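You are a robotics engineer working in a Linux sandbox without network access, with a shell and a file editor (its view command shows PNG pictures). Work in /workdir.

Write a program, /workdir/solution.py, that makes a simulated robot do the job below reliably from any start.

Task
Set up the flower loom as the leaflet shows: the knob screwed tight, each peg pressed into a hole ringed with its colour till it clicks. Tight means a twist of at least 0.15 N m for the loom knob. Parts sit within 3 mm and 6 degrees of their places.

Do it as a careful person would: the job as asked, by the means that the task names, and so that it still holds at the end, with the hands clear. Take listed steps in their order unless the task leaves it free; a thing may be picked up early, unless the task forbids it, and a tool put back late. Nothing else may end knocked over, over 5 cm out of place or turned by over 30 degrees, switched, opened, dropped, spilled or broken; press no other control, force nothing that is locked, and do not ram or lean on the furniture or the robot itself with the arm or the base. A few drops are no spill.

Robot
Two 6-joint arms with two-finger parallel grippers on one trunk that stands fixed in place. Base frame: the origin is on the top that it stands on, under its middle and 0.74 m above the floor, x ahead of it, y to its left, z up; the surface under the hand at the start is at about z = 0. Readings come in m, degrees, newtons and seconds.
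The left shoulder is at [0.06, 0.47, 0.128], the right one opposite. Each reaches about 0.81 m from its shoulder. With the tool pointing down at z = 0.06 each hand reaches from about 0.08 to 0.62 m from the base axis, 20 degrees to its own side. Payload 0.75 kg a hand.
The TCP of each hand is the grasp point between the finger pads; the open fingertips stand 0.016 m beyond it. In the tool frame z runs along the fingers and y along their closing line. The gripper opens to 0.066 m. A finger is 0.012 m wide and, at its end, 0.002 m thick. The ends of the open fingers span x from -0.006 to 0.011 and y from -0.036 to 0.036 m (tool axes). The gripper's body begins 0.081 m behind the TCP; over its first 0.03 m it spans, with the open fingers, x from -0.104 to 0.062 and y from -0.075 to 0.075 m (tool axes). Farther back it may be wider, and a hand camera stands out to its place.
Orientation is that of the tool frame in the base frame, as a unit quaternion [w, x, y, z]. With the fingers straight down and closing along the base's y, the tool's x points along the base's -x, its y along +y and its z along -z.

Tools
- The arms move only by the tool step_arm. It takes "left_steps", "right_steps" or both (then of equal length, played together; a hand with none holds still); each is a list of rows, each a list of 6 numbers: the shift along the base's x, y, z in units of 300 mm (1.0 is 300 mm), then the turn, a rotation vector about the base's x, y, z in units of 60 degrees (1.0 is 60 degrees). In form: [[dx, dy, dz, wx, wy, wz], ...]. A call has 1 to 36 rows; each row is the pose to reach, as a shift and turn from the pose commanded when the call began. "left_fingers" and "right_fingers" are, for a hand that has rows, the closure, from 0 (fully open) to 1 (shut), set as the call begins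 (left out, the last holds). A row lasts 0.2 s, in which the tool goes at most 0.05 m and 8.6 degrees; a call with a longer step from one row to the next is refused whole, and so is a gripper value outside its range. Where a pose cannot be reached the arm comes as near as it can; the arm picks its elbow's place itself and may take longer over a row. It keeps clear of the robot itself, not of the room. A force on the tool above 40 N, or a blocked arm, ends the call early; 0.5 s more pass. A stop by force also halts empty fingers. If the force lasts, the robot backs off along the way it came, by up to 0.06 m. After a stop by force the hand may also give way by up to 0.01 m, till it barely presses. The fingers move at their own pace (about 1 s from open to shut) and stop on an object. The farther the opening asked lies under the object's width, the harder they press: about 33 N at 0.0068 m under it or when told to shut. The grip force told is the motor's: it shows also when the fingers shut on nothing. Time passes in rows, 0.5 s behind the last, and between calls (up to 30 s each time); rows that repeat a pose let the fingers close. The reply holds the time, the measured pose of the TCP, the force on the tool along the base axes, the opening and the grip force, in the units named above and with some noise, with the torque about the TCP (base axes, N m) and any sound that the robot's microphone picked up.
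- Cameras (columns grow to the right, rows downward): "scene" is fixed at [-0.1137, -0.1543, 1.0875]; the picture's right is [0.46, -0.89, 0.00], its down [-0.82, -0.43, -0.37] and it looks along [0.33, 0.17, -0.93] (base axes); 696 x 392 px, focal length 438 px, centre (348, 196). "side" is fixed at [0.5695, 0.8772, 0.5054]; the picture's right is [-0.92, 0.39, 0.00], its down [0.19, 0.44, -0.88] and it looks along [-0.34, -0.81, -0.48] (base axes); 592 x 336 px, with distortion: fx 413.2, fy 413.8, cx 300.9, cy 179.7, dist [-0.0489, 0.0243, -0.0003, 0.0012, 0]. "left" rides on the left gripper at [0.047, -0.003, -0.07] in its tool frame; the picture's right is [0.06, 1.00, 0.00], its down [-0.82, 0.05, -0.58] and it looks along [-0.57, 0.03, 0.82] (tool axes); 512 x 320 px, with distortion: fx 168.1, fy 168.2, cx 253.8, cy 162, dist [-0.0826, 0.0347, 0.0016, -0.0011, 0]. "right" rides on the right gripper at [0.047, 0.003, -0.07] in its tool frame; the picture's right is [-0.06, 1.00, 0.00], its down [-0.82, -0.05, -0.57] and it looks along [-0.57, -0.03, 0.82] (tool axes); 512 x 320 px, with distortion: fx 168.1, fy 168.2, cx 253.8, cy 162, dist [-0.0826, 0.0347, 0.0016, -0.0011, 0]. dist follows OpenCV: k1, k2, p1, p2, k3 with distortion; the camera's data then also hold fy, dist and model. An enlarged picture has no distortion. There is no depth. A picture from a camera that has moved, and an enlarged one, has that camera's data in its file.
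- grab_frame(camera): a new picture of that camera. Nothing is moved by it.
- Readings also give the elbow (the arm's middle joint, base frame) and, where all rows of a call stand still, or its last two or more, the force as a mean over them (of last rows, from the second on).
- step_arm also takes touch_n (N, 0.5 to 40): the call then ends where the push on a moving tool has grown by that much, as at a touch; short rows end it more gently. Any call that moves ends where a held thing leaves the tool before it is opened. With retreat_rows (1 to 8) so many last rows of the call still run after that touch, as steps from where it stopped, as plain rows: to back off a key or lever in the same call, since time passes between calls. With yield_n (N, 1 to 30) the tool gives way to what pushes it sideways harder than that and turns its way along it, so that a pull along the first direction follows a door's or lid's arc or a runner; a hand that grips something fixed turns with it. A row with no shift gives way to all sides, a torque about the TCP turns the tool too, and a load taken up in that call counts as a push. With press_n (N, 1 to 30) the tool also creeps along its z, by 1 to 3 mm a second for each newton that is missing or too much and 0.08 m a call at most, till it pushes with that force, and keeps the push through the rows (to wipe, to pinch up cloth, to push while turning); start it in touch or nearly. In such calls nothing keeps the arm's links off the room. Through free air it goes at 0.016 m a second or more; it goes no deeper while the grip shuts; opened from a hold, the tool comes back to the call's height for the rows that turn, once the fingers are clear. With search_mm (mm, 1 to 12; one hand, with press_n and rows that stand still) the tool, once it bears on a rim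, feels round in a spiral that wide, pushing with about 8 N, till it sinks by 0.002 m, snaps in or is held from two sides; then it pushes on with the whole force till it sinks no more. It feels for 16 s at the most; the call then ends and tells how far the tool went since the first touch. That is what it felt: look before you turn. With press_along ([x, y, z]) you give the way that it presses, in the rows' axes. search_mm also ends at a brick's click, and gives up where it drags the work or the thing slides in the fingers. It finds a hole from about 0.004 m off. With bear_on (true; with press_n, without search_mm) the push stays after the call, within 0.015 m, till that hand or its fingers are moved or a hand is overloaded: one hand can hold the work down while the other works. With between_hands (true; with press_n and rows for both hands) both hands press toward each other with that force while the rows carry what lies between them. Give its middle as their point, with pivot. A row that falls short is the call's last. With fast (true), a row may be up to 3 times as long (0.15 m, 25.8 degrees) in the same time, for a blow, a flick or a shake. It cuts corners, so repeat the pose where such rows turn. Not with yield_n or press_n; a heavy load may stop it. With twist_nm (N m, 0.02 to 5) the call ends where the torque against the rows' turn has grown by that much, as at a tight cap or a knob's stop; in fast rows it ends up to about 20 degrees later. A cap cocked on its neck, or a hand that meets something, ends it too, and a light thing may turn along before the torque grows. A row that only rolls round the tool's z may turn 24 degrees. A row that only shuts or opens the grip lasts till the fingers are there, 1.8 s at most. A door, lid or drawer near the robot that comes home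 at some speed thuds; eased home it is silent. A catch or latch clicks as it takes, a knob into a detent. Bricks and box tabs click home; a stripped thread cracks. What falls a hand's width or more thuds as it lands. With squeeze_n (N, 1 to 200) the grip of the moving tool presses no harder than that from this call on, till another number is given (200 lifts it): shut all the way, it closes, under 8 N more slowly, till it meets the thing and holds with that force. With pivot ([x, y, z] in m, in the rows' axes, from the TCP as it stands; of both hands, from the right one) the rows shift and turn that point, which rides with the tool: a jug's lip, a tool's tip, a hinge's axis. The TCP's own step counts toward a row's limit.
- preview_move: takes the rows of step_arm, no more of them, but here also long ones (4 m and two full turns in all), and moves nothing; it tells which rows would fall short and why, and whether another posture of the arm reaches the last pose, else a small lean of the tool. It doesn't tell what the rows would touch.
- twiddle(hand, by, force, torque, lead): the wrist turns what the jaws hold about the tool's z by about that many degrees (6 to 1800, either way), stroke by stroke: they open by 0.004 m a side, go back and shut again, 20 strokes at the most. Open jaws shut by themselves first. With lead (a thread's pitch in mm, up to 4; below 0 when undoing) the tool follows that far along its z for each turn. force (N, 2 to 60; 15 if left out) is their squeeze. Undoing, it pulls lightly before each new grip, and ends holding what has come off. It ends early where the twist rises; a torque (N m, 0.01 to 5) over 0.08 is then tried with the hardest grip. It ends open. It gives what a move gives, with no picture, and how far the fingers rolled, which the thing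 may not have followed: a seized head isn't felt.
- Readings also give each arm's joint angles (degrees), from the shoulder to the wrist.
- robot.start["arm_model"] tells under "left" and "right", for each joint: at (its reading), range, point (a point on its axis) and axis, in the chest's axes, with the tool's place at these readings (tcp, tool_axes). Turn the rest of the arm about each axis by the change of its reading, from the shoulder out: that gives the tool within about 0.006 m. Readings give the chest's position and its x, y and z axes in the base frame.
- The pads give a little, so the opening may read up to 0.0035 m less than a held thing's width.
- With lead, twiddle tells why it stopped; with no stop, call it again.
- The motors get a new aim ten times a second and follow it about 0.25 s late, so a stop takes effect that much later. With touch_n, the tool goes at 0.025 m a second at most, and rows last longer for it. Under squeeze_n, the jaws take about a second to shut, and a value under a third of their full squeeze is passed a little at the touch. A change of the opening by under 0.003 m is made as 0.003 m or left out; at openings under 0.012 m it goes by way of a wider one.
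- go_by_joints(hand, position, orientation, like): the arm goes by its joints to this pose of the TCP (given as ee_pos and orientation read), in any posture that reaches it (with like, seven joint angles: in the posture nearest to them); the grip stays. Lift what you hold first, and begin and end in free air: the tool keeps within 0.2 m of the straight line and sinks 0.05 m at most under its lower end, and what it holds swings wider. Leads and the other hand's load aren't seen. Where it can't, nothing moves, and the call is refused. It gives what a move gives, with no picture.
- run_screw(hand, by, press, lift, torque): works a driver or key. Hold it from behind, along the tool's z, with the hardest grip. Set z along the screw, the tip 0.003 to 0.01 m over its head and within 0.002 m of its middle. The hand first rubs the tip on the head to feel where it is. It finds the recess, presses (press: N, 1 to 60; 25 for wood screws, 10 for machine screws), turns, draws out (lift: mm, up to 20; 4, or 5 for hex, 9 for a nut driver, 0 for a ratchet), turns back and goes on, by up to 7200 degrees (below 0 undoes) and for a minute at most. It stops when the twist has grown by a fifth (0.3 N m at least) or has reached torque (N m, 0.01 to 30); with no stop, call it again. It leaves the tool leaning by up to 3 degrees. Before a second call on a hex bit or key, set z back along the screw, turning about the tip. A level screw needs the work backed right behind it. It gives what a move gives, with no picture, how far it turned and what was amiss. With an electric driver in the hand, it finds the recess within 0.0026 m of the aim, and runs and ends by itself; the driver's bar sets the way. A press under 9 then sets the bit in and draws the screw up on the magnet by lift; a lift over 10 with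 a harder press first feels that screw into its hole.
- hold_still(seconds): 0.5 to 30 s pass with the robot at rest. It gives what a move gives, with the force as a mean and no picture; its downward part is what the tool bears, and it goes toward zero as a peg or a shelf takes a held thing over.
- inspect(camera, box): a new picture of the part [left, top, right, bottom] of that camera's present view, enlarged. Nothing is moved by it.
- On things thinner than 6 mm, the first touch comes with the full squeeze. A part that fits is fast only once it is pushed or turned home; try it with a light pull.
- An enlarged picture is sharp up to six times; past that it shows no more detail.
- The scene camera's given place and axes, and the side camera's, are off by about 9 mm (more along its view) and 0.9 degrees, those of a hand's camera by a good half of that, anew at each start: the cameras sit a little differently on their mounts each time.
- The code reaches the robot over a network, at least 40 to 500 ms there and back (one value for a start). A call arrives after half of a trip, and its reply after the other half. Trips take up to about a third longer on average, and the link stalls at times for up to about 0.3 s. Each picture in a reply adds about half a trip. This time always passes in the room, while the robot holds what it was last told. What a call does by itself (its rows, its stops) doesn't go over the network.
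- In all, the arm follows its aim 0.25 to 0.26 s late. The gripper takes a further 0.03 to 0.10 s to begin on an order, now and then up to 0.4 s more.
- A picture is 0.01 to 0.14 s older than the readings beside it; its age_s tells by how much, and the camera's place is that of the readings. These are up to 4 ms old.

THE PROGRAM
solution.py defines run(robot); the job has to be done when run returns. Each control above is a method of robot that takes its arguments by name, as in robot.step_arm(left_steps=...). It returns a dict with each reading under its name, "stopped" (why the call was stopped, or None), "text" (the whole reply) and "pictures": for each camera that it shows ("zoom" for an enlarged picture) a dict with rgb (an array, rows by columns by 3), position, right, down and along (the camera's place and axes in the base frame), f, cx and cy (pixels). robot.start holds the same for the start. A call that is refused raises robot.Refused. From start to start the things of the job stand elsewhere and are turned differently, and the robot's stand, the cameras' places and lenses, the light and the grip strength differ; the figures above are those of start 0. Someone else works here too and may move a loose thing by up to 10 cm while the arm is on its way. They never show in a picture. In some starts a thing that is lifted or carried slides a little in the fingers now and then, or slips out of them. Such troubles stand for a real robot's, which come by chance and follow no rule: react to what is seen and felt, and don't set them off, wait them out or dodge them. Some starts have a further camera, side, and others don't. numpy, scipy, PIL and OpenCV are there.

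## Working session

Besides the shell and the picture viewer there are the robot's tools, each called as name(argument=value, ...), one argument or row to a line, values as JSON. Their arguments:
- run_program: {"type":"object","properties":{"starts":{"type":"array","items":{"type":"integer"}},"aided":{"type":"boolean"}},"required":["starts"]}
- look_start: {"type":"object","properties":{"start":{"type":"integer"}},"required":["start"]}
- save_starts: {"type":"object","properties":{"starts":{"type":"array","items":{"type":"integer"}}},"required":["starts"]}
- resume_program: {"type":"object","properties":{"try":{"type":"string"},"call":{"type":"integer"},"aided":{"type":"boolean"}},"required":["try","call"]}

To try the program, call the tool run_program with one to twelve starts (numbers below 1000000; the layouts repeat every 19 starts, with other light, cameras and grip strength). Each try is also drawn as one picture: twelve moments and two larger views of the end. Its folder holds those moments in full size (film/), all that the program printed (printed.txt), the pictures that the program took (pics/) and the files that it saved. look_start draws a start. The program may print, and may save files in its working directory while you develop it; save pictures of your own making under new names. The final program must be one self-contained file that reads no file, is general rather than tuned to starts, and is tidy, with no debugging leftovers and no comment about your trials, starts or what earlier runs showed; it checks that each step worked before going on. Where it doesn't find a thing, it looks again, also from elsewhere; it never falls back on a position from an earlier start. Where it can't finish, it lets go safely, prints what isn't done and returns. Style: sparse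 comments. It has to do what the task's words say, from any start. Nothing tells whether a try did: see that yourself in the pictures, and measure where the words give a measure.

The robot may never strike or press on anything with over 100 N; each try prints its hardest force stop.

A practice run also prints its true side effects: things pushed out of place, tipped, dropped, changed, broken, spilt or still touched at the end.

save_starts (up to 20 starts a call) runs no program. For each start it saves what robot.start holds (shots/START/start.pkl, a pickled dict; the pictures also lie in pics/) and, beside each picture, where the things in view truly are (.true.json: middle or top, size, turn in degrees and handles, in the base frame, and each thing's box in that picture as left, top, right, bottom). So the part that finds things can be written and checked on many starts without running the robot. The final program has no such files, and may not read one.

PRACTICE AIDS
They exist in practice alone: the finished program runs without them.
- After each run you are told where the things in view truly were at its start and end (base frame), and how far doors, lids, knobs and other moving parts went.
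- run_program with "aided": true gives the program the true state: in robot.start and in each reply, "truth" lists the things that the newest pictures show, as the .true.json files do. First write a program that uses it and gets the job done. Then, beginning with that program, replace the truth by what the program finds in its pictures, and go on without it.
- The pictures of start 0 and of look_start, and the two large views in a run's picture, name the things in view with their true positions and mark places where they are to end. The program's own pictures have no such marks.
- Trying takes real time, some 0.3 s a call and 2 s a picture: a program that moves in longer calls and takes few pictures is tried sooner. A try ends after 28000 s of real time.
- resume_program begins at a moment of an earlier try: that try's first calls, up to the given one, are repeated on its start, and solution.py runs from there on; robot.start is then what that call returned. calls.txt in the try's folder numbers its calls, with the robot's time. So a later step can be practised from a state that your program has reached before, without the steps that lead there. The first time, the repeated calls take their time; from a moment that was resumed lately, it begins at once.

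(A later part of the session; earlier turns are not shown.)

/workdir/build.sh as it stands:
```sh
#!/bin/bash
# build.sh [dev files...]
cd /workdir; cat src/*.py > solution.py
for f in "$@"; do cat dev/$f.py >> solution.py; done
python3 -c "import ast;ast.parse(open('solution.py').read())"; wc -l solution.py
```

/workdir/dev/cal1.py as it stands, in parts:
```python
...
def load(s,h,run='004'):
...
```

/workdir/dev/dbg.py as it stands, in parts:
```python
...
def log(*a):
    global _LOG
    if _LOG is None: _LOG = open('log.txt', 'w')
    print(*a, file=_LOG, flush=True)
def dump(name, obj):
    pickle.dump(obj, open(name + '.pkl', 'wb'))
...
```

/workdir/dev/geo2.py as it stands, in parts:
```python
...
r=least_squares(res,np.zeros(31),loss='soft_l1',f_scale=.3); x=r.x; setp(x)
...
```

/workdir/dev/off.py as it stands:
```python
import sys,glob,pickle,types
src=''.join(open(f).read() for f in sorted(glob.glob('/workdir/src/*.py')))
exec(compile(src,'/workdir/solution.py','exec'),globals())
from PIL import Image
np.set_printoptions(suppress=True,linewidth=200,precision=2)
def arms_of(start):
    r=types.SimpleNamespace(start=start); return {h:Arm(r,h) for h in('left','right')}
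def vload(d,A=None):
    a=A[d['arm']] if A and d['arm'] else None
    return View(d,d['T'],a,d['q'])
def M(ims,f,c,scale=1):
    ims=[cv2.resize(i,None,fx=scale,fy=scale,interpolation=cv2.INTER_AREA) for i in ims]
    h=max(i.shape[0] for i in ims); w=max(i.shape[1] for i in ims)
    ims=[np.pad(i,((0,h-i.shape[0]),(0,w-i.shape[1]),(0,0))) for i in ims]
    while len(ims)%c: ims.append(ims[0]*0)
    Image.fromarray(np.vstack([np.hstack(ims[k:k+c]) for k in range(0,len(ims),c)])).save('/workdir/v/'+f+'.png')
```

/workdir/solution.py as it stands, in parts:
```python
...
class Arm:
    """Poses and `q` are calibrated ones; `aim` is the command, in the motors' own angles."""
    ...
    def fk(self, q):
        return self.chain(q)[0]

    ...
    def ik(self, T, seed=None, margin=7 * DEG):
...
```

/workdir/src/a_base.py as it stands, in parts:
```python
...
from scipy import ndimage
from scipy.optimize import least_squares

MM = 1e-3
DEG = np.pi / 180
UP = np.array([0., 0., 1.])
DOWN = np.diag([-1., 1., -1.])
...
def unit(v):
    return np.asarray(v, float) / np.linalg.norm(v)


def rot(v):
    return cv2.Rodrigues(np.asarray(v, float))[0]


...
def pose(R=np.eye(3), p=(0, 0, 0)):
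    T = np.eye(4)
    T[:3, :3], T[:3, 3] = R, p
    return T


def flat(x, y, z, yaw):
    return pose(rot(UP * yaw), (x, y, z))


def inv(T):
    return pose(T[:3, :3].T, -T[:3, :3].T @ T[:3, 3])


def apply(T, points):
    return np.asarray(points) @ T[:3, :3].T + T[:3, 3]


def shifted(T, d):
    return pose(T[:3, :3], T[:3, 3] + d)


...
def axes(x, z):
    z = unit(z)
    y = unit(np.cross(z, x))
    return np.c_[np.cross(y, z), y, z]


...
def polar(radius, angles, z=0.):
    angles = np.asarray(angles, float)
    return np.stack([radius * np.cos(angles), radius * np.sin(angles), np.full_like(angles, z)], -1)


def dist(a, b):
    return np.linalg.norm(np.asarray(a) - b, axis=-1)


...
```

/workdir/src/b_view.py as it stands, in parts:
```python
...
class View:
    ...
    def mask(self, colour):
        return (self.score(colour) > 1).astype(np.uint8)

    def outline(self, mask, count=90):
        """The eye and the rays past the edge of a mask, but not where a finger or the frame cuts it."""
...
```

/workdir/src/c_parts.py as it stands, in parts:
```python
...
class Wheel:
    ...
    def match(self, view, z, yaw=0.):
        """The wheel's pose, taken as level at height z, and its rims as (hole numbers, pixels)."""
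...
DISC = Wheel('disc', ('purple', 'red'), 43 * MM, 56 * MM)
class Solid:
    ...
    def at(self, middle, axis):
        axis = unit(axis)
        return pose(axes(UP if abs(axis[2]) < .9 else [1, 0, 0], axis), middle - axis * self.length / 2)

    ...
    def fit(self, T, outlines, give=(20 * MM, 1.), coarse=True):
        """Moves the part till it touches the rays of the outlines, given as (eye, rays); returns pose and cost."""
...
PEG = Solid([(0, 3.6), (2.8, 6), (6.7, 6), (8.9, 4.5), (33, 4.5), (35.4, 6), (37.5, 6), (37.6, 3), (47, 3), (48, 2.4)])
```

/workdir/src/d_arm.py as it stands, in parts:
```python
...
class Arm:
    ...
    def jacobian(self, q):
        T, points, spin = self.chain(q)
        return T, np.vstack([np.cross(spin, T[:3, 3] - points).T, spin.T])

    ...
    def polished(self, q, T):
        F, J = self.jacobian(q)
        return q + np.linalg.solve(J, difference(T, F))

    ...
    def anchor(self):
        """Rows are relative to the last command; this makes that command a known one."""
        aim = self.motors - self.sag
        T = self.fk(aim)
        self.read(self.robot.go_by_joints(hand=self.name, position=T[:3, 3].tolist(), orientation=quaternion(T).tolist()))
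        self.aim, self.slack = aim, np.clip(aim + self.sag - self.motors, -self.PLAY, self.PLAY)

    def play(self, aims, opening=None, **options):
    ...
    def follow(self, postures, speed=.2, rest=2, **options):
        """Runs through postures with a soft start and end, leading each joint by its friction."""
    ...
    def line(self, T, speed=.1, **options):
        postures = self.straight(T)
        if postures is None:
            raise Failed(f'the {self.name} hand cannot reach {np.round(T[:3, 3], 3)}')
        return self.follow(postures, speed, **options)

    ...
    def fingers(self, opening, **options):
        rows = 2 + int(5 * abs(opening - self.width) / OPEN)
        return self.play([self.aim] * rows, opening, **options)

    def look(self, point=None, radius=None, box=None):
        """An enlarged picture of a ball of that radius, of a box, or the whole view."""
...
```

```bash
cd /workdir && cat > src/e_room.py <<'E'


# ---------------------------------------------------------------- obstacles and paths

class Block:
    """A box, or with `bore` a tube along z, given by its middle and half sizes."""

    def __init__(self, T, half, bore=None):
        self.back, self.half, self.bore = inv(T), np.array(half), bore
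        self.middle, self.size = T[:3, 3], dist(half, 0)

    def gaps(self, points):
        d = np.abs(apply(self.back, points))
        if self.bore is None:
            d -= self.half
        else:
            out = np.hypot(d[:, 0], d[:, 1])
            d = np.c_[np.maximum(out - self.half[0], self.bore - out if self.bore else -1), d[:, 2] - self.half[1]]
        return dist(np.maximum(d, 0), 0) + np.minimum(d.max(1), 0)


def tube(T, radius, low, high, bore=0.):
    return Block(T @ flat(0, 0, (low + high) / 2, 0), (radius, (high - low) / 2), bore)


def box(T, low, high):
    return Block(T @ pose(p=np.add(low, high) / 2), np.subtract(high, low) / 2)


def peg_blocks(T):
    return [tube(T, 6 * MM, 0, 8 * MM), tube(T, 4.5 * MM, 0, 48 * MM), tube(T, 6 * MM, 34 * MM, 38 * MM)]


def clearance(balls, blocks):
    middle = balls[:, :3].mean(0)
    reach = (dist(balls[:, :3], middle) + balls[:, 3]).max() + .04
    near = [b for b in blocks if dist(b.middle, middle) < reach + b.size]
    return min([(b.gaps(balls[:, :3]) - balls[:, 3]).min() for b in near] + [.04])


def thinned(balls):
    return balls[(balls[:, 3] > 5 * MM) | (np.arange(len(balls)) % 7 == 0)]


def between(a, b):
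    return (cdist(a[:, :3], b[:, :3]) - a[:, 3:] - b[:, 3]).min()


def leg_is_free(arm, a, b, blocks, other, margin):
    n = int(np.abs(b - a)[:5].sum() / (3 * DEG) + abs(b - a)[5] / (8 * DEG)) + 2
    for part in np.array_split(np.linspace(a, b, n + 1)[1:], max(1, n // 6)):
        balls = np.vstack([thinned(arm.balls(q)) for q in part])
        if clearance(balls, blocks) < margin or between(balls, other) < margin + 5 * MM:
            return False
    return True


def route(arm, q, blocks, other):
    """Postures that lead clear of everything from where the arm is to q, or None."""
    start, other = arm.goal, thinned(other.balls(other.q))
    ends = np.vstack([thinned(arm.balls(p)) for p in (start, q)])
    margin = min(.02, .8 * min(clearance(ends, blocks), between(ends, other) - 5 * MM) - MM)

    def raised(p, height):
        T = arm.fk(p)
        out = T[:3, 3] - arm.shoulder
        inward = -unit(out * [1, 1, 0]) * np.clip(dist(out[:2], 0) - .42, 0, .1) * height / .1
        return arm.ik(shifted(T, UP * height + inward), margin=2 * DEG)

    def detours():
        for a, b in ((0, 0), (.05, 0), (0, .05), (.05, .05), (.11, .11)):
            yield [raised(start, a)] * (a > 0) + [raised(q, b)] * (b > 0)
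        rng = np.random.default_rng(0)
        for k in range(250):
            middle = start + (q - start) * rng.uniform(.2, .8) + rng.normal(size=6) * [12, 12, 12, 10, 10, 25] * DEG * (1 + k / 100)
            middle = arm.ik(shifted(arm.fk(middle), UP * .05))
            yield [raised(start, .04)] * (k % 2) + [middle] + [raised(q, .04)] * (k // 2 % 2)

    for vias in detours():
        path = [start, *vias, q]
        if all(p is not None for p in vias) and all(leg_is_free(arm, a, b, blocks, other, margin) for a, b in zip(path, path[1:])):
            return path[1:]
    return None
E
sed -i 's/^from scipy.optimize import least_squares/from scipy.optimize import least_squares\nfrom scipy.spatial.distance import cdist/' src/a_base.py
cat > dev/cal0.py <<'E'
from geo2 import *
pickle.dump({h:(a.offset,a.mount) for h,a in A.items()},open('/workdir/dev/cal0.pkl','wb'))
E
(cd dev; python3 cal0.py)
cat > dev/e3.py <<'E'
def aim_pose(arm, target, R, d, ahead=12):
    ray = R @ np.array([-np.sin(ahead*DEG), 0, np.cos(ahead*DEG)])
    return pose(R, target - ray*d - R @ arm.mount[:3, 3])
def blob(v, col, p):
    n, l, st, c = cv2.connectedComponentsWithStats(v.mask(col)); return (l == 1+st[1:, 4].argmax()).astype('u1')
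def show(tag, T): log(tag, PEG.middle(T)*1e3, np.round(T[:3, 2], 3).tolist())
def run(robot):
    A = {h: Arm(robot, h) for h in ('left', 'right')}; L, R = A['left'], A['right']
    for h, (o, m) in pickle.load(open('/workdir/dev/cal0.pkl', 'rb')).items(): A[h].offset, A[h].mount = o, m
    I = np.eye(4)
    room = [box(I, (-1, -1, -.1), (1, 1, 0)), tube(I, .04, 0, 1), box(flat(.303, .005, 0, -107*DEG), (-.1, -.1, 0), (.1, .1, .075)), box(I, (.2, .2, 0), (.53, .42, .02)), box(I, (.2, -.38, 0), (.53, -.18, .036))]
    def move(a, T):
        q = a.ik(T); p = route(a, a.polished(q, T), room, R if a is L else L); a.follow(p); log(a.name, 'moved', len(p), (a.T[:3,3]-T[:3,3])*1e3, np.degrees(a.q-q), a.reply['stopped'])
    def settle(a, T, **k):
        t = a.reply['t']; ok = a.settle(T, **k); log(a.name, 'settle', ok, (apply(inv(T)@a.T, TIP)-TIP)*1e3, round(a.reply['t']-t, 1))
    for a in A.values(): a.anchor(); move(a, pose(DOWN, [.28, .3*a.side, .2]))
    c = np.array([.135, .197, .006]); O = []
    move(L, aim_pose(L, c, rot(UP*-82*DEG)@DOWN, .15)); v = L.look(c, .035); O.append(v.outline(blob(v, 'purple', c)))
    P = min((PEG.fit(PEG.at(c, polar(s, 0.)), O) for s in (1, -1)), key=lambda r: r[1])[0]; show('peg', P)
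    def grasp(P):
        Rm = axes(-P[:3, 2], -UP); return pose(Rm, apply(P, UP*25*MM) - UP*4.5*MM - Rm@TIP)
    L.fingers(.022); move(L, shifted(grasp(P), UP*.04)); v = L.look(c, .035); O.append(v.outline(blob(v, 'purple', c)))
    P, cost = PEG.fit(P, O); show(f'peg {cost:.2f}', P); G = grasp(P)
    L.line(shifted(G, UP*.014)); settle(L, shifted(G, UP*.014)); L.line(G, .04); log('down', (L.T[:3,3]-G[:3,3])*1e3)
    L.fingers(0); log('closed', L.width, L.reply['left_finger_force'], (L.T[:3,3]-G[:3,3])*1e3); held = inv(L.T)@P; show('expected', held)
    L.line(shifted(G, UP*.06)); v = L.look(PEG.middle(L.T@held), .03); P, cost = PEG.fit(L.T@held, [v.outline(blob(v, 'purple', c))], give=(MM*2, .1)); held = inv(L.T)@P; show(f'held {cost:.2f}', held)
    def taker(P, phi, x):
        Rm = axes(x, P[:3, 2])@rot([0, -phi, 0]); return pose(Rm, apply(P, UP*13*MM)-Rm@TIP)
    best = None; phi = 15*DEG
    for x, y, z, az, el, sp in itertools.product((.2, .3), (.1, .17), (.13, .16), range(0, 181, 20), (15, 30, 45), range(-60, 61, 20)):
        a = polar(np.cos(el*DEG), az*DEG, -np.sin(el*DEG)); Rm = rot(a*sp*DEG)@axes(UP, a); T1 = pose(axes(-a, -Rm[:, 0]), [x, y, z]); q1 = L.ik(T1)
        if q1 is None: continue
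        T2 = taker(T1@held, phi, T1[:3, 2]); q2 = R.ik(T2); q3 = R.ik(shifted(T2, -T2[:3, 2]*.04))
        if q2 is None or q3 is None or min(q2[4], q3[4], q1[4]) < 35*DEG or clearance(np.vstack([L.balls(q1), R.balls(q2), R.balls(q3)]), room) < .02: continue
        cst = np.abs(q1-L.q).max()+np.abs(q2-R.q)[:5].max()+5*z-3*y
        if best is None or cst < best[0]: best = cst, T1, T2, (x, y, z, az, el, sp)
    _, T1, T2, b = best; log(b)
    move(L, T1); R.fingers(.022); move(R, shifted(T2, -T2[:3, 2]*.04))
    P = L.T@held; show('giver says', P); v = R.look(PEG.middle(P), .035); P, cost = PEG.fit(P, [v.outline(blob(v, 'purple', c))], give=(10*MM, .1)); show(f'taker says {cost:.2f}', P)
    T2 = taker(P, phi, L.T[:3, 2]); R.line(shifted(T2, -T2[:3, 2]*.018)); settle(R, shifted(T2, -T2[:3, 2]*.018)); R.line(T2, .04); log('in', (apply(inv(T2)@R.T, TIP)-TIP)*1e3, R.reply['text'][:300])
    R.look(PEG.middle(P), .035); robot.grab_frame(camera='side'); L.look(PEG.middle(P), .05)
    R.fingers(0); log('closed', R.width, R.reply['right_finger_force']); held = inv(R.T)@P; show('expected', held)
    L.fingers(.022); L.line(shifted(L.T, -L.T[:3, 2]*.04)); R.fingers(0); log(R.width)
    v = R.look(PEG.middle(R.T@held), .03); P, cost = PEG.fit(R.T@held, [v.outline(blob(v, 'purple', c))], give=(MM*2, .1)); held = inv(R.T)@P; show(f'held {cost:.2f}', held)
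    move(L, pose(DOWN, [.28, .3, .2]))
    W = flat(.397, -.217, .02, 7.5*DEG); k = 4; hole = apply(W, DISC.holes[k])
    def over(hole, h): return pose(axes([0, -1, 0], -UP), hole+UP*(h+.048))@pose(axes(held[:3, :3].T@[1, 0, 0], UP).T)@inv(held)
    move(R, over(hole, .04)); v = R.look(hole, .06); W = DISC.match(v, .02, 7.5*DEG); log(W); hole = apply(W[0], DISC.holes[k])
    v = R.look(PEG.middle(R.T@held), .03); P, cost = PEG.fit(R.T@held, [v.outline(blob(v, 'purple', c))], give=(MM*2, .1)); held = inv(R.T)@P; show(f'held {cost:.2f}', held)
    R.line(over(hole, .005)); settle(R, over(hole, .005), point=apply(held, UP*.048), across=.5*MM); R.look(hole, .03)
    for h in (0, -3, -6, -9, -12, -15, -18, -22, -26, -30, -35):
        R.line(over(hole, h*MM), .02); txt = R.reply['text']
        log(h, (apply(R.T@held, UP*.048)-hole)*1e3, R.force, R.width, R.reply['stopped'], [l for l in txt.split('\n') if not l.startswith(('left', 'right', 'chest', 't:'))], {k: R.reply[k] for k in R.reply if 'sound' in k})
        if h in (-6, -12, -18, -26): R.look(hole, .03)
        if R.reply['stopped'] or 'click' in txt: break
    R.line(R.T, .03); R.fingers(.022); R.look(hole, .03); R.line(shifted(R.T, UP*.05)); R.look(hole, .05)
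E
./build.sh dbg e3
```

```text
688 solution.py
```

run_program(
  starts=[0],
)

```text
start 0: the program ran to its end; ended at 88 s after 67 calls; force stops 0; side effects: none; picture: runs/009_start0/film.png
truly, at the start (base frame, m): loom base middle [0.306, 0.009, 0.035], turned -107.0 degrees; loom ring middle [0.418, 0.292, 0.013], turned 171.0 degrees; loom disc middle [0.4, -0.213, 0.021], turned -15.0 degrees; loom knob middle [0.462, -0.316, 0.016], turned 44.0 degrees; loom peg middle [0.174, -0.169, 0.006], turned 8.0 degrees; loom peg middle [0.428, 0.431, 0.01], turned -56.0 degrees; loom peg middle [0.13, 0.282, 0.006], turned -138.0 degrees; loom peg middle [0.377, -0.304, 0.012], turned -106.0 degrees; loom peg middle [0.375, 0.434, 0.009], turned 58.0 degrees; loom peg middle [0.261, -0.24, 0.012], turned -6.0 degrees; loom peg middle [0.347, -0.419, 0.006], turned 77.0 degrees; loom peg middle [0.242, 0.208, 0.006], turned -2.0 degrees; loom peg middle [0.139, 0.202, 0.006], turned 10.0 degrees; loom peg middle [0.31, -0.303, 0.012], turned -13.0 degrees; loom peg middle [0.305, 0.246, 0.012], turned -180.0 degrees; loom peg middle [0.091, -0.227, 0.006], turned 129.0 degrees
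truly, at the end (base frame, m): loom base middle [0.306, 0.009, 0.035], turned -107.0 degrees; loom ring middle [0.418, 0.292, 0.013], turned 171.0 degrees; loom disc middle [0.404, -0.211, 0.021], turned -16.0 degrees; loom knob middle [0.463, -0.315, 0.016], turned 44.0 degrees; loom peg middle [0.174, -0.169, 0.006], turned 8.0 degrees; loom peg middle [0.428, 0.431, 0.01], turned -56.0 degrees; loom peg middle [0.13, 0.282, 0.006], turned -138.0 degrees; loom peg middle [0.378, -0.304, 0.012], turned -106.0 degrees; loom peg middle [0.375, 0.434, 0.009], turned 58.0 degrees; loom peg middle [0.261, -0.239, 0.012], turned -7.0 degrees; loom peg middle [0.347, -0.419, 0.006], turned 77.0 degrees; loom peg middle [0.242, 0.208, 0.006], turned -2.0 degrees; loom peg middle [0.361, -0.215, 0.033], turned 85.0 degrees; loom peg middle [0.31, -0.302, 0.012], turned -13.0 degrees; loom peg middle [0.305, 0.246, 0.012], turned -180.0 degrees; loom peg middle [0.091, -0.227, 0.006], turned 129.0 degrees
```

```bash
cd /workdir && cut -c1-260 runs/009_start0/log.txt; ls runs/009_start0/pics/*.png | tr '\n' ' ' | sed 's#runs/009_start0/pics/##g'; python3 mont.py v/a.png 4 0.7 $(ls runs/009_start0/pics/*.png | grep -v 000_); cat mont.py | head -20
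```

```text
left moved 1 [-0.6 -1.1  2.6] [ 0.2 -0.  -0.5  0.1  0.5  0.2] None
right moved 1 [0.1 1.8 1.9] [ 0.3  0.1 -0.5 -0.   0.2  0.2] None
left moved 1 [ 0.7  0.2 -0.9] [-0.2  0.2 -0.1  0.   0.1 -0.3] None
peg [134.5 196.3   4.3] [0.987, 0.157, -0.033]
left moved 1 [-0.8 -0.1 -0.9] [ 0.2  0.3 -0.1 -0.1  0.1  0.3] None
peg 0.17 [134.3 197.1   7.6] [0.987, 0.163, -0.004]
left settle False [-0.3  2.   0.5] 5.8
down [ 1.4 -1.5  0.2]
closed 0.0076 33.0 [1.2 0.3 0.1]
expected [ 5.3 -0.1  9.6] [-1.0, 0.002, 0.008]
held 0.25 [ 4.5  0.  12.4] [-1.0, -0.024, -0.01]
(0.3, 0.17, 0.13, 40, 45, 0)
left moved 1 [ 0.7  0.9 -3.3] [-0.1  0.2  0.3 -0.3 -0.5 -0.2] None
right moved 1 [-1.8 -0.1 -8.8] [0.2 0.7 0.1 0.3 0.2 0.2] None
giver says [291.6 163.3 121.1] [0.564, 0.445, -0.696]
taker says 0.28 [297.5 165.1 126.4] [0.555, 0.435, -0.709]
right settle True [ 0.2  0.  -0.1] 3.9
in [-3.5 -0.2 -3. ] t: 46.4
left_ee_pos: [0.3005, 0.1756, 0.1148]
left_orientation: [-0.331, -0.326, 0.881, -0.094]
left_ft_force: [-4.0, 2.3, 0.2]
left_mean force: [-3.65, 1.64, 0.56]
left_ft_torque: [0.04, -0.12, 0.04]
left_gripper_width: 0.0076
left_finger_force: 33.0
left_joint angles: [32.3, 15.8, 0.0, 100.6, 37.3
closed 0.0105 32.8
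expected [ 9.9  1.5 26. ] [0.261, 0.002, 0.965]
0.0105
held 0.31 [ 8.7  0.8 30.1] [0.285, 0.015, 0.958]
left moved 1 [2.2 0.2 1.4] [-0.3 -0.1 -0.1  0.  -0.3 -0.6] None
right moved 1 [2.2 0.9 7.7] [-0.  -0.7 -0.6 -0.1  0.3 -0.3] None
(array([[ 1. , -0.1,  0. ,  0.4],
       [ 0.1,  1. ,  0. , -0.2],
       [ 0. ,  0. ,  1. ,  0. ],
       [ 0. ,  0. ,  0. ,  1. ]]), array([2, 0, 4, 1, 7, 5]), array([[197.9, 213.3],
       [ 91. , 154.9],
       [259.1, 122.2],
       [141.1, 202.8],
       [ 76.2,  78.1],
       [216.2,  44.6]]))
held 0.31 [ 9.4  0.8 29.5] [0.275, 0.01, 0.961]
right settle False [-0.4 -1.6 -0.8] 6.2
0 [ 0.8 -0.   1.1] [1.7 0.1 4.4] 0.0105 None [] {}
-3 [ 0.2  1.4 -0.6] [ 0.6 -0.4  3.9] 0.0105 None [] {}
-6 [ 0.6  1.8 -3.6] [ 0.4 -0.2  4.5] 0.0105 None [] {}
-9 [ 0.7  1.8 -5.9] [-0.8  0.2  5.8] 0.0105 None [] {}
-12 [ 0.7  1.8 -8.4] [-0.5 -1.9  9.3] 0.0105 None [] {}
-15 [  0.8   2.7 -11.7] [ 0.1 -0.8  8.9] 0.0105 None [] {}
-18 [  1.6   3.5 -13. ] [-2.1 -2.4 15. ] 0.0105 None ['heard: snap'] {}
-22 [  2.2   4.3 -13. ] [-1.6 -3.7 16.9] 0.0105 None [] {}
-26 [  3.2   5.8 -13.3] [-1.  -3.9 23.8] 0.0105 None [] {}
-30 [  3.6   6.1 -14.3] [-6.7 -6.3 26.4] 0.0105 None [] {}
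-35 [  4.    7.  -21.5] [-1.8 -4.3 22.1] 0.0081 None [] {}
000_left.png 000_right.png 000_scene.png 000_side.png 007_zoom.png 011_zoom.png 024_zoom.png 029_zoom.png 037_zoom.png 038_side.png 039_zoom.png 045_zoom.png 049_zoom.png 050_zoom.png 058_zoom.png 063_zoom.png 066_zoom.png 070_zoom.png 073_zoom.png 079_zoom.png 081_zoom.png import sys
from PIL import Image, ImageDraw
def mont(files, out, cols=2, scale=1.0, labels=None):
    ims=[Image.open(f).convert('RGB') for f in files]
    w=int(max(i.width for i in ims)*scale); h=int(max(i.height for i in ims)*scale)
    rows=(len(ims)+cols-1)//cols
    M=Image.new('RGB',(w*cols,h*rows))
    for k,i in enumerate(ims):
        i=i.resize((int(i.width*scale),int(i.height*scale)),Image.LANCZOS)
        ImageDraw.Draw(i).text((3,3),labels[k] if labels else files[k][-28:],fill=(255,255,0))
        M.paste(i,((k%cols)*w,(k//cols)*h))
    M.save(out)
if __name__=='__main__':
    mont(sys.argv[4:],sys.argv[1],int(sys.argv[2]),float(sys.argv[3]))
```

View /workdir/v/a.png

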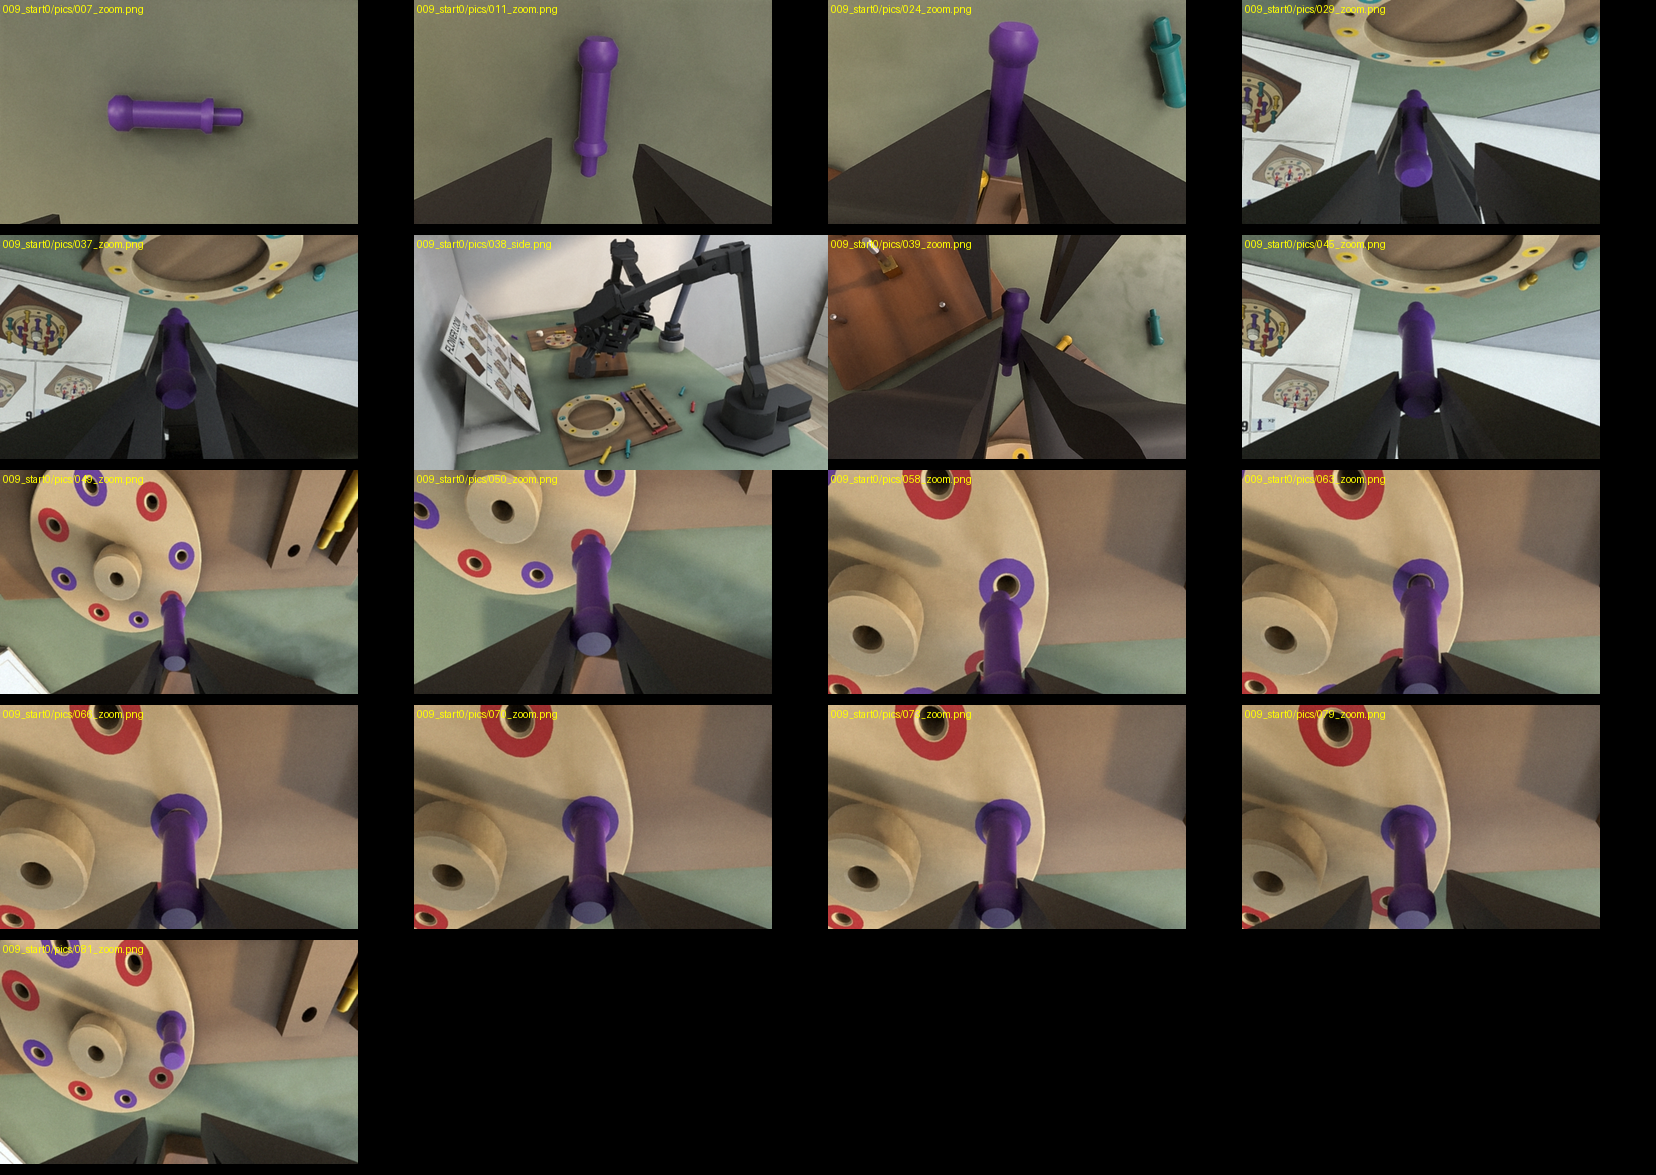

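```bash
cd /workdir && cat > dev/e4.py <<'E'
def run(robot):
    A = {h: Arm(robot, h) for h in ('left', 'right')}
    L, R = A['left'], A['right']
    for a in A.values(): a.anchor()
    R.follow([R.ik(pose(DOWN, [.25, -.35, .2]))])
    out = []; rng = np.random.default_rng(1)
    def rec(tag): out.append((tag, L.aim.copy(), L.motors.copy(), L.reply['t'], np.r_[L.reply.get('left_mean force', L.force), L.reply['left_ft_torque']]))
    T = pose(rot([-10*DEG,0,0])@rot(UP*100*DEG)@DOWN, [.3, 0, .16])
    L.follow([L.ik(T)]); q0 = L.aim.copy()
    P = np.array([.2, .9, .4, .3, .3, .3])*DEG
    up = L.polished(q0, shifted(L.fk(q0), UP*.012)) - q0
    methods = dict(
        same=lambda q: [q-3*P, q-3*P, q-P, q, q, q],
        slow=lambda q: [q-3*P, q-3*P, q-2*P, q-1.5*P, q-P, q-.6*P, q-.3*P, q, q, q],
        dither=lambda q: [q+P*k for k in (2.5, -2.2, 1.9, -1.6, 1.3, -1, .7, -.4, 0, 0)],
        dither2=lambda q: [q+P*k for k in (2, 2, -1.6, -1.6, 1.2, 1.2, -.8, -.8, .4, .4, 0, 0)],
        above=lambda q: [q+up, q+up, q+up*.6, q+up*.3, q, q, q])
    for name, m in methods.items():
        for k in range(12):
            L.play(m(q0 + rng.normal(size=6)*.25*DEG)); rec(name)
    for p in ([.3, .2, .15], [.2, .3, .15], [.45, .1, .15], [.3, -.05, .15]):
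        L.follow([L.ik(pose(DOWN, p))]); q0 = L.aim.copy()
        for s in (1, -1): L.play([q0+s*P*k for k in (-3, -3, -2, -1, 0, 0, 0)]); rec('band')
    dump('e4', out)
E
./build.sh dbg e4
```

```text
656 solution.py
```

run_program(
  starts=[3],
)

```text
start 3: the program crashed; ended at 71 s after 29 calls; force stops 0; side effects: none; picture: runs/010_start3/film.png
truly, at the start (base frame, m): loom base middle [0.213, -0.037, 0.035], turned -7.0 degrees; loom ring middle [0.456, 0.326, 0.013], turned 128.0 degrees; loom disc middle [0.411, -0.275, 0.021], turned 177.0 degrees; loom knob middle [0.296, -0.227, 0.014], turned 179.0 degrees; loom peg middle [0.045, -0.162, 0.006], turned -32.0 degrees; loom peg middle [0.269, 0.213, 0.012], turned -6.0 degrees; loom peg middle [0.079, 0.187, 0.006], turned 91.0 degrees; loom peg middle [0.396, -0.447, 0.01], turned -14.0 degrees; loom peg middle [0.246, 0.376, 0.012], turned -86.0 degrees; loom peg middle [0.415, -0.407, 0.012], turned 154.0 degrees; loom peg middle [0.264, -0.469, 0.006], turned -122.0 degrees; loom peg middle [0.164, 0.377, 0.006], turned -107.0 degrees; loom peg middle [0.124, 0.202, 0.006], turned 121.0 degrees; loom peg middle [0.465, -0.41, 0.01], turned -59.0 degrees; loom peg middle [0.242, 0.215, 0.032], turned -91.0 degrees; loom peg middle [0.069, -0.239, 0.006], turned -149.0 degrees
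truly, at the end (base frame, m): loom base middle [0.213, -0.037, 0.035], turned -7.0 degrees; loom ring middle [0.456, 0.326, 0.013], turned 128.0 degrees; loom disc middle [0.411, -0.275, 0.021], turned 177.0 degrees; loom knob middle [0.296, -0.227, 0.014], turned 179.0 degrees; loom peg middle [0.045, -0.162, 0.006], turned -32.0 degrees; loom peg middle [0.269, 0.213, 0.012], turned -6.0 degrees; loom peg middle [0.079, 0.187, 0.006], turned 91.0 degrees; loom peg middle [0.396, -0.447, 0.01], turned -14.0 degrees; loom peg middle [0.246, 0.376, 0.012], turned -86.0 degrees; loom peg middle [0.415, -0.407, 0.012], turned 154.0 degrees; loom peg middle [0.264, -0.469, 0.006], turned -122.0 degrees; loom peg middle [0.164, 0.377, 0.006], turned -107.0 degrees; loom peg middle [0.124, 0.202, 0.006], turned 121.0 degrees; loom peg middle [0.465, -0.41, 0.01], turned -59.0 degrees; loom peg middle [0.242, 0.215, 0.032], turned -91.0 degrees; loom peg middle [0.069, -0.239, 0.006], turned -149.0 degrees
Traceback (most recent call last):
  File "solution.py", line 652, in run
    L.play(m(q0 + rng.normal(size=6)*.25*DEG)); rec(name)
    ~~~~~~^^^^^^^^^^^^^^^^^^^^^^^^^^^^^^^^^^^^
  File "solution.py", line 455, in play
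    self.read(self.robot.step_arm(**{f'{self.name}_steps': rows}, **options))
              ~~~~~~~~~~~~~~~~~~~^^^^^^^^^^^^^^^^^^^^^^^^^^^^^^^^^^^^^^^^^^^
Refused: row 2 steps farther than a row can; nothing moved
```

```bash
cd /workdir/dev && cat > p4.py <<'E'
from off import *
o=pickle.load(open('/workdir/runs/010_start3/e4.pkl','rb')); L=arms_of(pickle.load(open('/workdir/shots/3/start.pkl','rb')))['left']
for n in ('same','slow','dither','dither2','above'):
    e=np.array([np.degrees(m-a) for t,a,m,_,_ in o if t==n]); c=np.array([(L.fk(m)-L.fk(a))[:3,3]*1e3 for t,a,m,_,_ in o if t==n]); print(n,e.mean(0),e.std(0),c.std(0))
b=np.array([np.degrees(m-a) for t,a,m,_,_ in o if t=='band']).reshape(-1,2,6); print('mid',b.mean(1)); print('half',(b[:,1]-b[:,0])/2)
tau=np.array([L.jacobian(m)[1].T@f for t,a,m,_,f in o]); e=np.array([m-a for t,a,m,_,f in o])
for j in range(6): print(j,np.polyfit(e[:,j],tau[:,j],1),np.corrcoef(e[:,j],tau[:,j])[0,1].round(2))
E
python3 p4.py
```

```text
Traceback (most recent call last):
  File "/workdir/dev/p4.py", line 2, in <module>
    o=pickle.load(open('/workdir/runs/010_start3/e4.pkl','rb')); L=arms_of(pickle.load(open('/workdir/shots/3/start.pkl','rb')))['left']
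                  ~~~~^^^^^^^^^^^^^^^^^^^^^^^^^^^^^^^^^^^^^^^^
FileNotFoundError: [Errno 2] No such file or directory: '/workdir/runs/010_start3/e4.pkl'
```

```bash
cd /workdir && sed -i 's/q+P\*k for k in (2.5/q+P*[1,0,1,1,1,1]*k for k in (2.5/; s/q+P\*k for k in (2, 2/q+P*[1,.6,-1,1,1,1]*k for k in (2, 2/; s/for k in (-3, -3, -2, -1, 0, 0, 0)/for k in (-1, -3, -3, -2, -1, 0, 0, 0)/; s/\[q-3\*P, q-3\*P/[q-P, q-3*P, q-3*P/g' dev/e4.py && ./build.sh dbg e4
```

```text
656 solution.py
```

run_program(
  starts=[3],
)

```text
start 3: the program crashed; ended at 203 s after 73 calls; force stops 0; side effects: none; picture: runs/011_start3/film.png
truly, at the start (base frame, m): loom base middle [0.213, -0.037, 0.035], turned -7.0 degrees; loom ring middle [0.456, 0.326, 0.013], turned 128.0 degrees; loom disc middle [0.411, -0.275, 0.021], turned 177.0 degrees; loom knob middle [0.296, -0.227, 0.014], turned 179.0 degrees; loom peg middle [0.045, -0.162, 0.006], turned -32.0 degrees; loom peg middle [0.269, 0.213, 0.012], turned -6.0 degrees; loom peg middle [0.079, 0.187, 0.006], turned 91.0 degrees; loom peg middle [0.396, -0.447, 0.01], turned -14.0 degrees; loom peg middle [0.246, 0.376, 0.012], turned -86.0 degrees; loom peg middle [0.415, -0.407, 0.012], turned 154.0 degrees; loom peg middle [0.264, -0.469, 0.006], turned -122.0 degrees; loom peg middle [0.164, 0.377, 0.006], turned -107.0 degrees; loom peg middle [0.124, 0.202, 0.006], turned 121.0 degrees; loom peg middle [0.465, -0.41, 0.01], turned -59.0 degrees; loom peg middle [0.242, 0.215, 0.032], turned -91.0 degrees; loom peg middle [0.069, -0.239, 0.006], turned -149.0 degrees
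truly, at the end (base frame, m): loom base middle [0.213, -0.037, 0.035], turned -7.0 degrees; loom ring middle [0.456, 0.326, 0.013], turned 128.0 degrees; loom disc middle [0.411, -0.275, 0.021], turned 177.0 degrees; loom knob middle [0.296, -0.227, 0.014], turned 179.0 degrees; loom peg middle [0.045, -0.162, 0.006], turned -32.0 degrees; loom peg middle [0.269, 0.213, 0.012], turned -6.0 degrees; loom peg middle [0.079, 0.187, 0.006], turned 91.0 degrees; loom peg middle [0.396, -0.447, 0.01], turned -14.0 degrees; loom peg middle [0.246, 0.376, 0.012], turned -86.0 degrees; loom peg middle [0.415, -0.407, 0.012], turned 154.0 degrees; loom peg middle [0.264, -0.469, 0.006], turned -122.0 degrees; loom peg middle [0.164, 0.377, 0.006], turned -107.0 degrees; loom peg middle [0.124, 0.202, 0.006], turned 121.0 degrees; loom peg middle [0.465, -0.41, 0.01], turned -59.0 degrees; loom peg middle [0.242, 0.215, 0.032], turned -91.0 degrees; loom peg middle [0.069, -0.239, 0.006], turned -149.0 degrees
Traceback (most recent call last):
  File "solution.py", line 654, in run
    L.follow([L.ik(pose(DOWN, p))]); q0 = L.aim.copy()
    ~~~~~~~~^^^^^^^^^^^^^^^^^^^^^^^
  File "solution.py", line 465, in follow
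    path = np.array([self.goal, *postures])
ValueError: setting an array element with a sequence. The requested array has an inhomogeneous shape after 1 dimensions. The detected shape was (2,) + inhomogeneous part.
```

```bash
cd /workdir/dev && sed -i 's/010_/011_/' p4.py && python3 p4.py
```

```text
Traceback (most recent call last):
  File "/workdir/dev/p4.py", line 2, in <module>
    o=pickle.load(open('/workdir/runs/011_start3/e4.pkl','rb')); L=arms_of(pickle.load(open('/workdir/shots/3/start.pkl','rb')))['left']
                  ~~~~^^^^^^^^^^^^^^^^^^^^^^^^^^^^^^^^^^^^^^^^
FileNotFoundError: [Errno 2] No such file or directory: '/workdir/runs/011_start3/e4.pkl'
```

```bash
cd /workdir && sed -i 's/\[.45, .1, .15\], \[.3, -.05, .15\]/[.4, .15, .15], [.3, -.03, .1]/; s/^    for p in (\[.3, .2/    dump("e4", out)\n&/' dev/e4.py && ./build.sh dbg e4 && cd dev && sed -i 's/011_/012_/' p4.py && python3 -c "
from off import *
L=arms_of(pickle.load(open('/workdir/shots/3/start.pkl','rb')))['left']
for p in ([.3, .2, .15], [.2, .3, .15], [.4, .15, .15], [.3, -.03, .1]): print(np.degrees(L.ik(pose(DOWN,p))))"
```

```text
657 solution.py
[ 48.39   2.18 102.44   0.    75.39  48.39]
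[ 50.56 -24.46 129.13   0.    75.34  50.56]
[43.28 22.25 74.12  0.   83.63 43.28]
[64.37 45.13 44.41  0.   90.46 64.37]
```

run_program(
  starts=[3],
)

```text
start 3: the program ran to its end; ended at 211 s after 76 calls; force stops 0; side effects: none; picture: runs/012_start3/film.png
truly, at the start (base frame, m): loom base middle [0.213, -0.037, 0.035], turned -7.0 degrees; loom ring middle [0.456, 0.326, 0.013], turned 128.0 degrees; loom disc middle [0.411, -0.275, 0.021], turned 177.0 degrees; loom knob middle [0.296, -0.227, 0.014], turned 179.0 degrees; loom peg middle [0.045, -0.162, 0.006], turned -32.0 degrees; loom peg middle [0.269, 0.213, 0.012], turned -6.0 degrees; loom peg middle [0.079, 0.187, 0.006], turned 91.0 degrees; loom peg middle [0.396, -0.447, 0.01], turned -14.0 degrees; loom peg middle [0.246, 0.376, 0.012], turned -86.0 degrees; loom peg middle [0.415, -0.407, 0.012], turned 154.0 degrees; loom peg middle [0.264, -0.469, 0.006], turned -122.0 degrees; loom peg middle [0.164, 0.377, 0.006], turned -107.0 degrees; loom peg middle [0.124, 0.202, 0.006], turned 121.0 degrees; loom peg middle [0.465, -0.41, 0.01], turned -59.0 degrees; loom peg middle [0.242, 0.215, 0.032], turned -91.0 degrees; loom peg middle [0.069, -0.239, 0.006], turned -149.0 degrees
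truly, at the end (base frame, m): loom base middle [0.213, -0.037, 0.035], turned -7.0 degrees; loom ring middle [0.456, 0.326, 0.013], turned 128.0 degrees; loom disc middle [0.411, -0.275, 0.021], turned 177.0 degrees; loom knob middle [0.296, -0.227, 0.014], turned 179.0 degrees; loom peg middle [0.045, -0.162, 0.006], turned -32.0 degrees; loom peg middle [0.269, 0.213, 0.012], turned -6.0 degrees; loom peg middle [0.079, 0.187, 0.006], turned 91.0 degrees; loom peg middle [0.396, -0.447, 0.01], turned -14.0 degrees; loom peg middle [0.246, 0.376, 0.012], turned -86.0 degrees; loom peg middle [0.415, -0.407, 0.012], turned 154.0 degrees; loom peg middle [0.264, -0.469, 0.006], turned -122.0 degrees; loom peg middle [0.164, 0.377, 0.006], turned -107.0 degrees; loom peg middle [0.124, 0.202, 0.006], turned 121.0 degrees; loom peg middle [0.465, -0.41, 0.01], turned -59.0 degrees; loom peg middle [0.242, 0.215, 0.032], turned -91.0 degrees; loom peg middle [0.069, -0.239, 0.006], turned -149.0 degrees
```

```bash
cd /workdir/dev && python3 p4.py
```

```text
same [-0.13  0.25  0.28 -0.21 -0.21 -0.2 ] [0.06 0.13 0.21 0.09 0.15 0.16] [0.49 0.63 0.75]
slow [-0.12  0.32  0.25 -0.2  -0.21 -0.11] [0.02 0.11 0.11 0.12 0.13 0.15] [0.48 0.5  0.97]
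dither [-0.03  0.79  0.51 -0.12  0.    0.05] [0.04 0.24 0.15 0.11 0.19 0.11] [0.33 0.56 2.57]
dither2 [-0.02  1.22  0.47 -0.02 -0.04 -0.06] [0.06 0.08 0.16 0.09 0.19 0.13] [0.66 0.55 1.24]
above [-0.02  1.1   0.13 -0.07  0.04  0.08] [0.1  0.22 0.17 0.11 0.16 0.12] [0.91 0.46 2.2 ]
mid [[-0.01  0.78  0.42  0.07 -0.05 -0.08]
 [-0.02  0.44  0.41  0.05  0.04 -0.12]
 [-0.01  1.15  0.65  0.03 -0.02 -0.13]
 [-0.01  1.09  0.65 -0.02 -0.2  -0.08]]
half [[ 0.09  0.43  0.48 -0.01  0.07  0.04]
 [ 0.03  0.3   0.52  0.19  0.09  0.02]
 [ 0.14  0.64  0.41 -0.   -0.08  0.17]
 [ 0.15  0.63  0.59  0.06 -0.17  0.26]]
0 [25.49 -0.07] 0.19
1 [90.23 -1.75] 0.59
2 [164.79  -1.69] 0.44
3 [12.25 -0.01] 0.26
4 [88.11 -0.21] 0.26
5 [ 2.85 -0.01] 0.29
```

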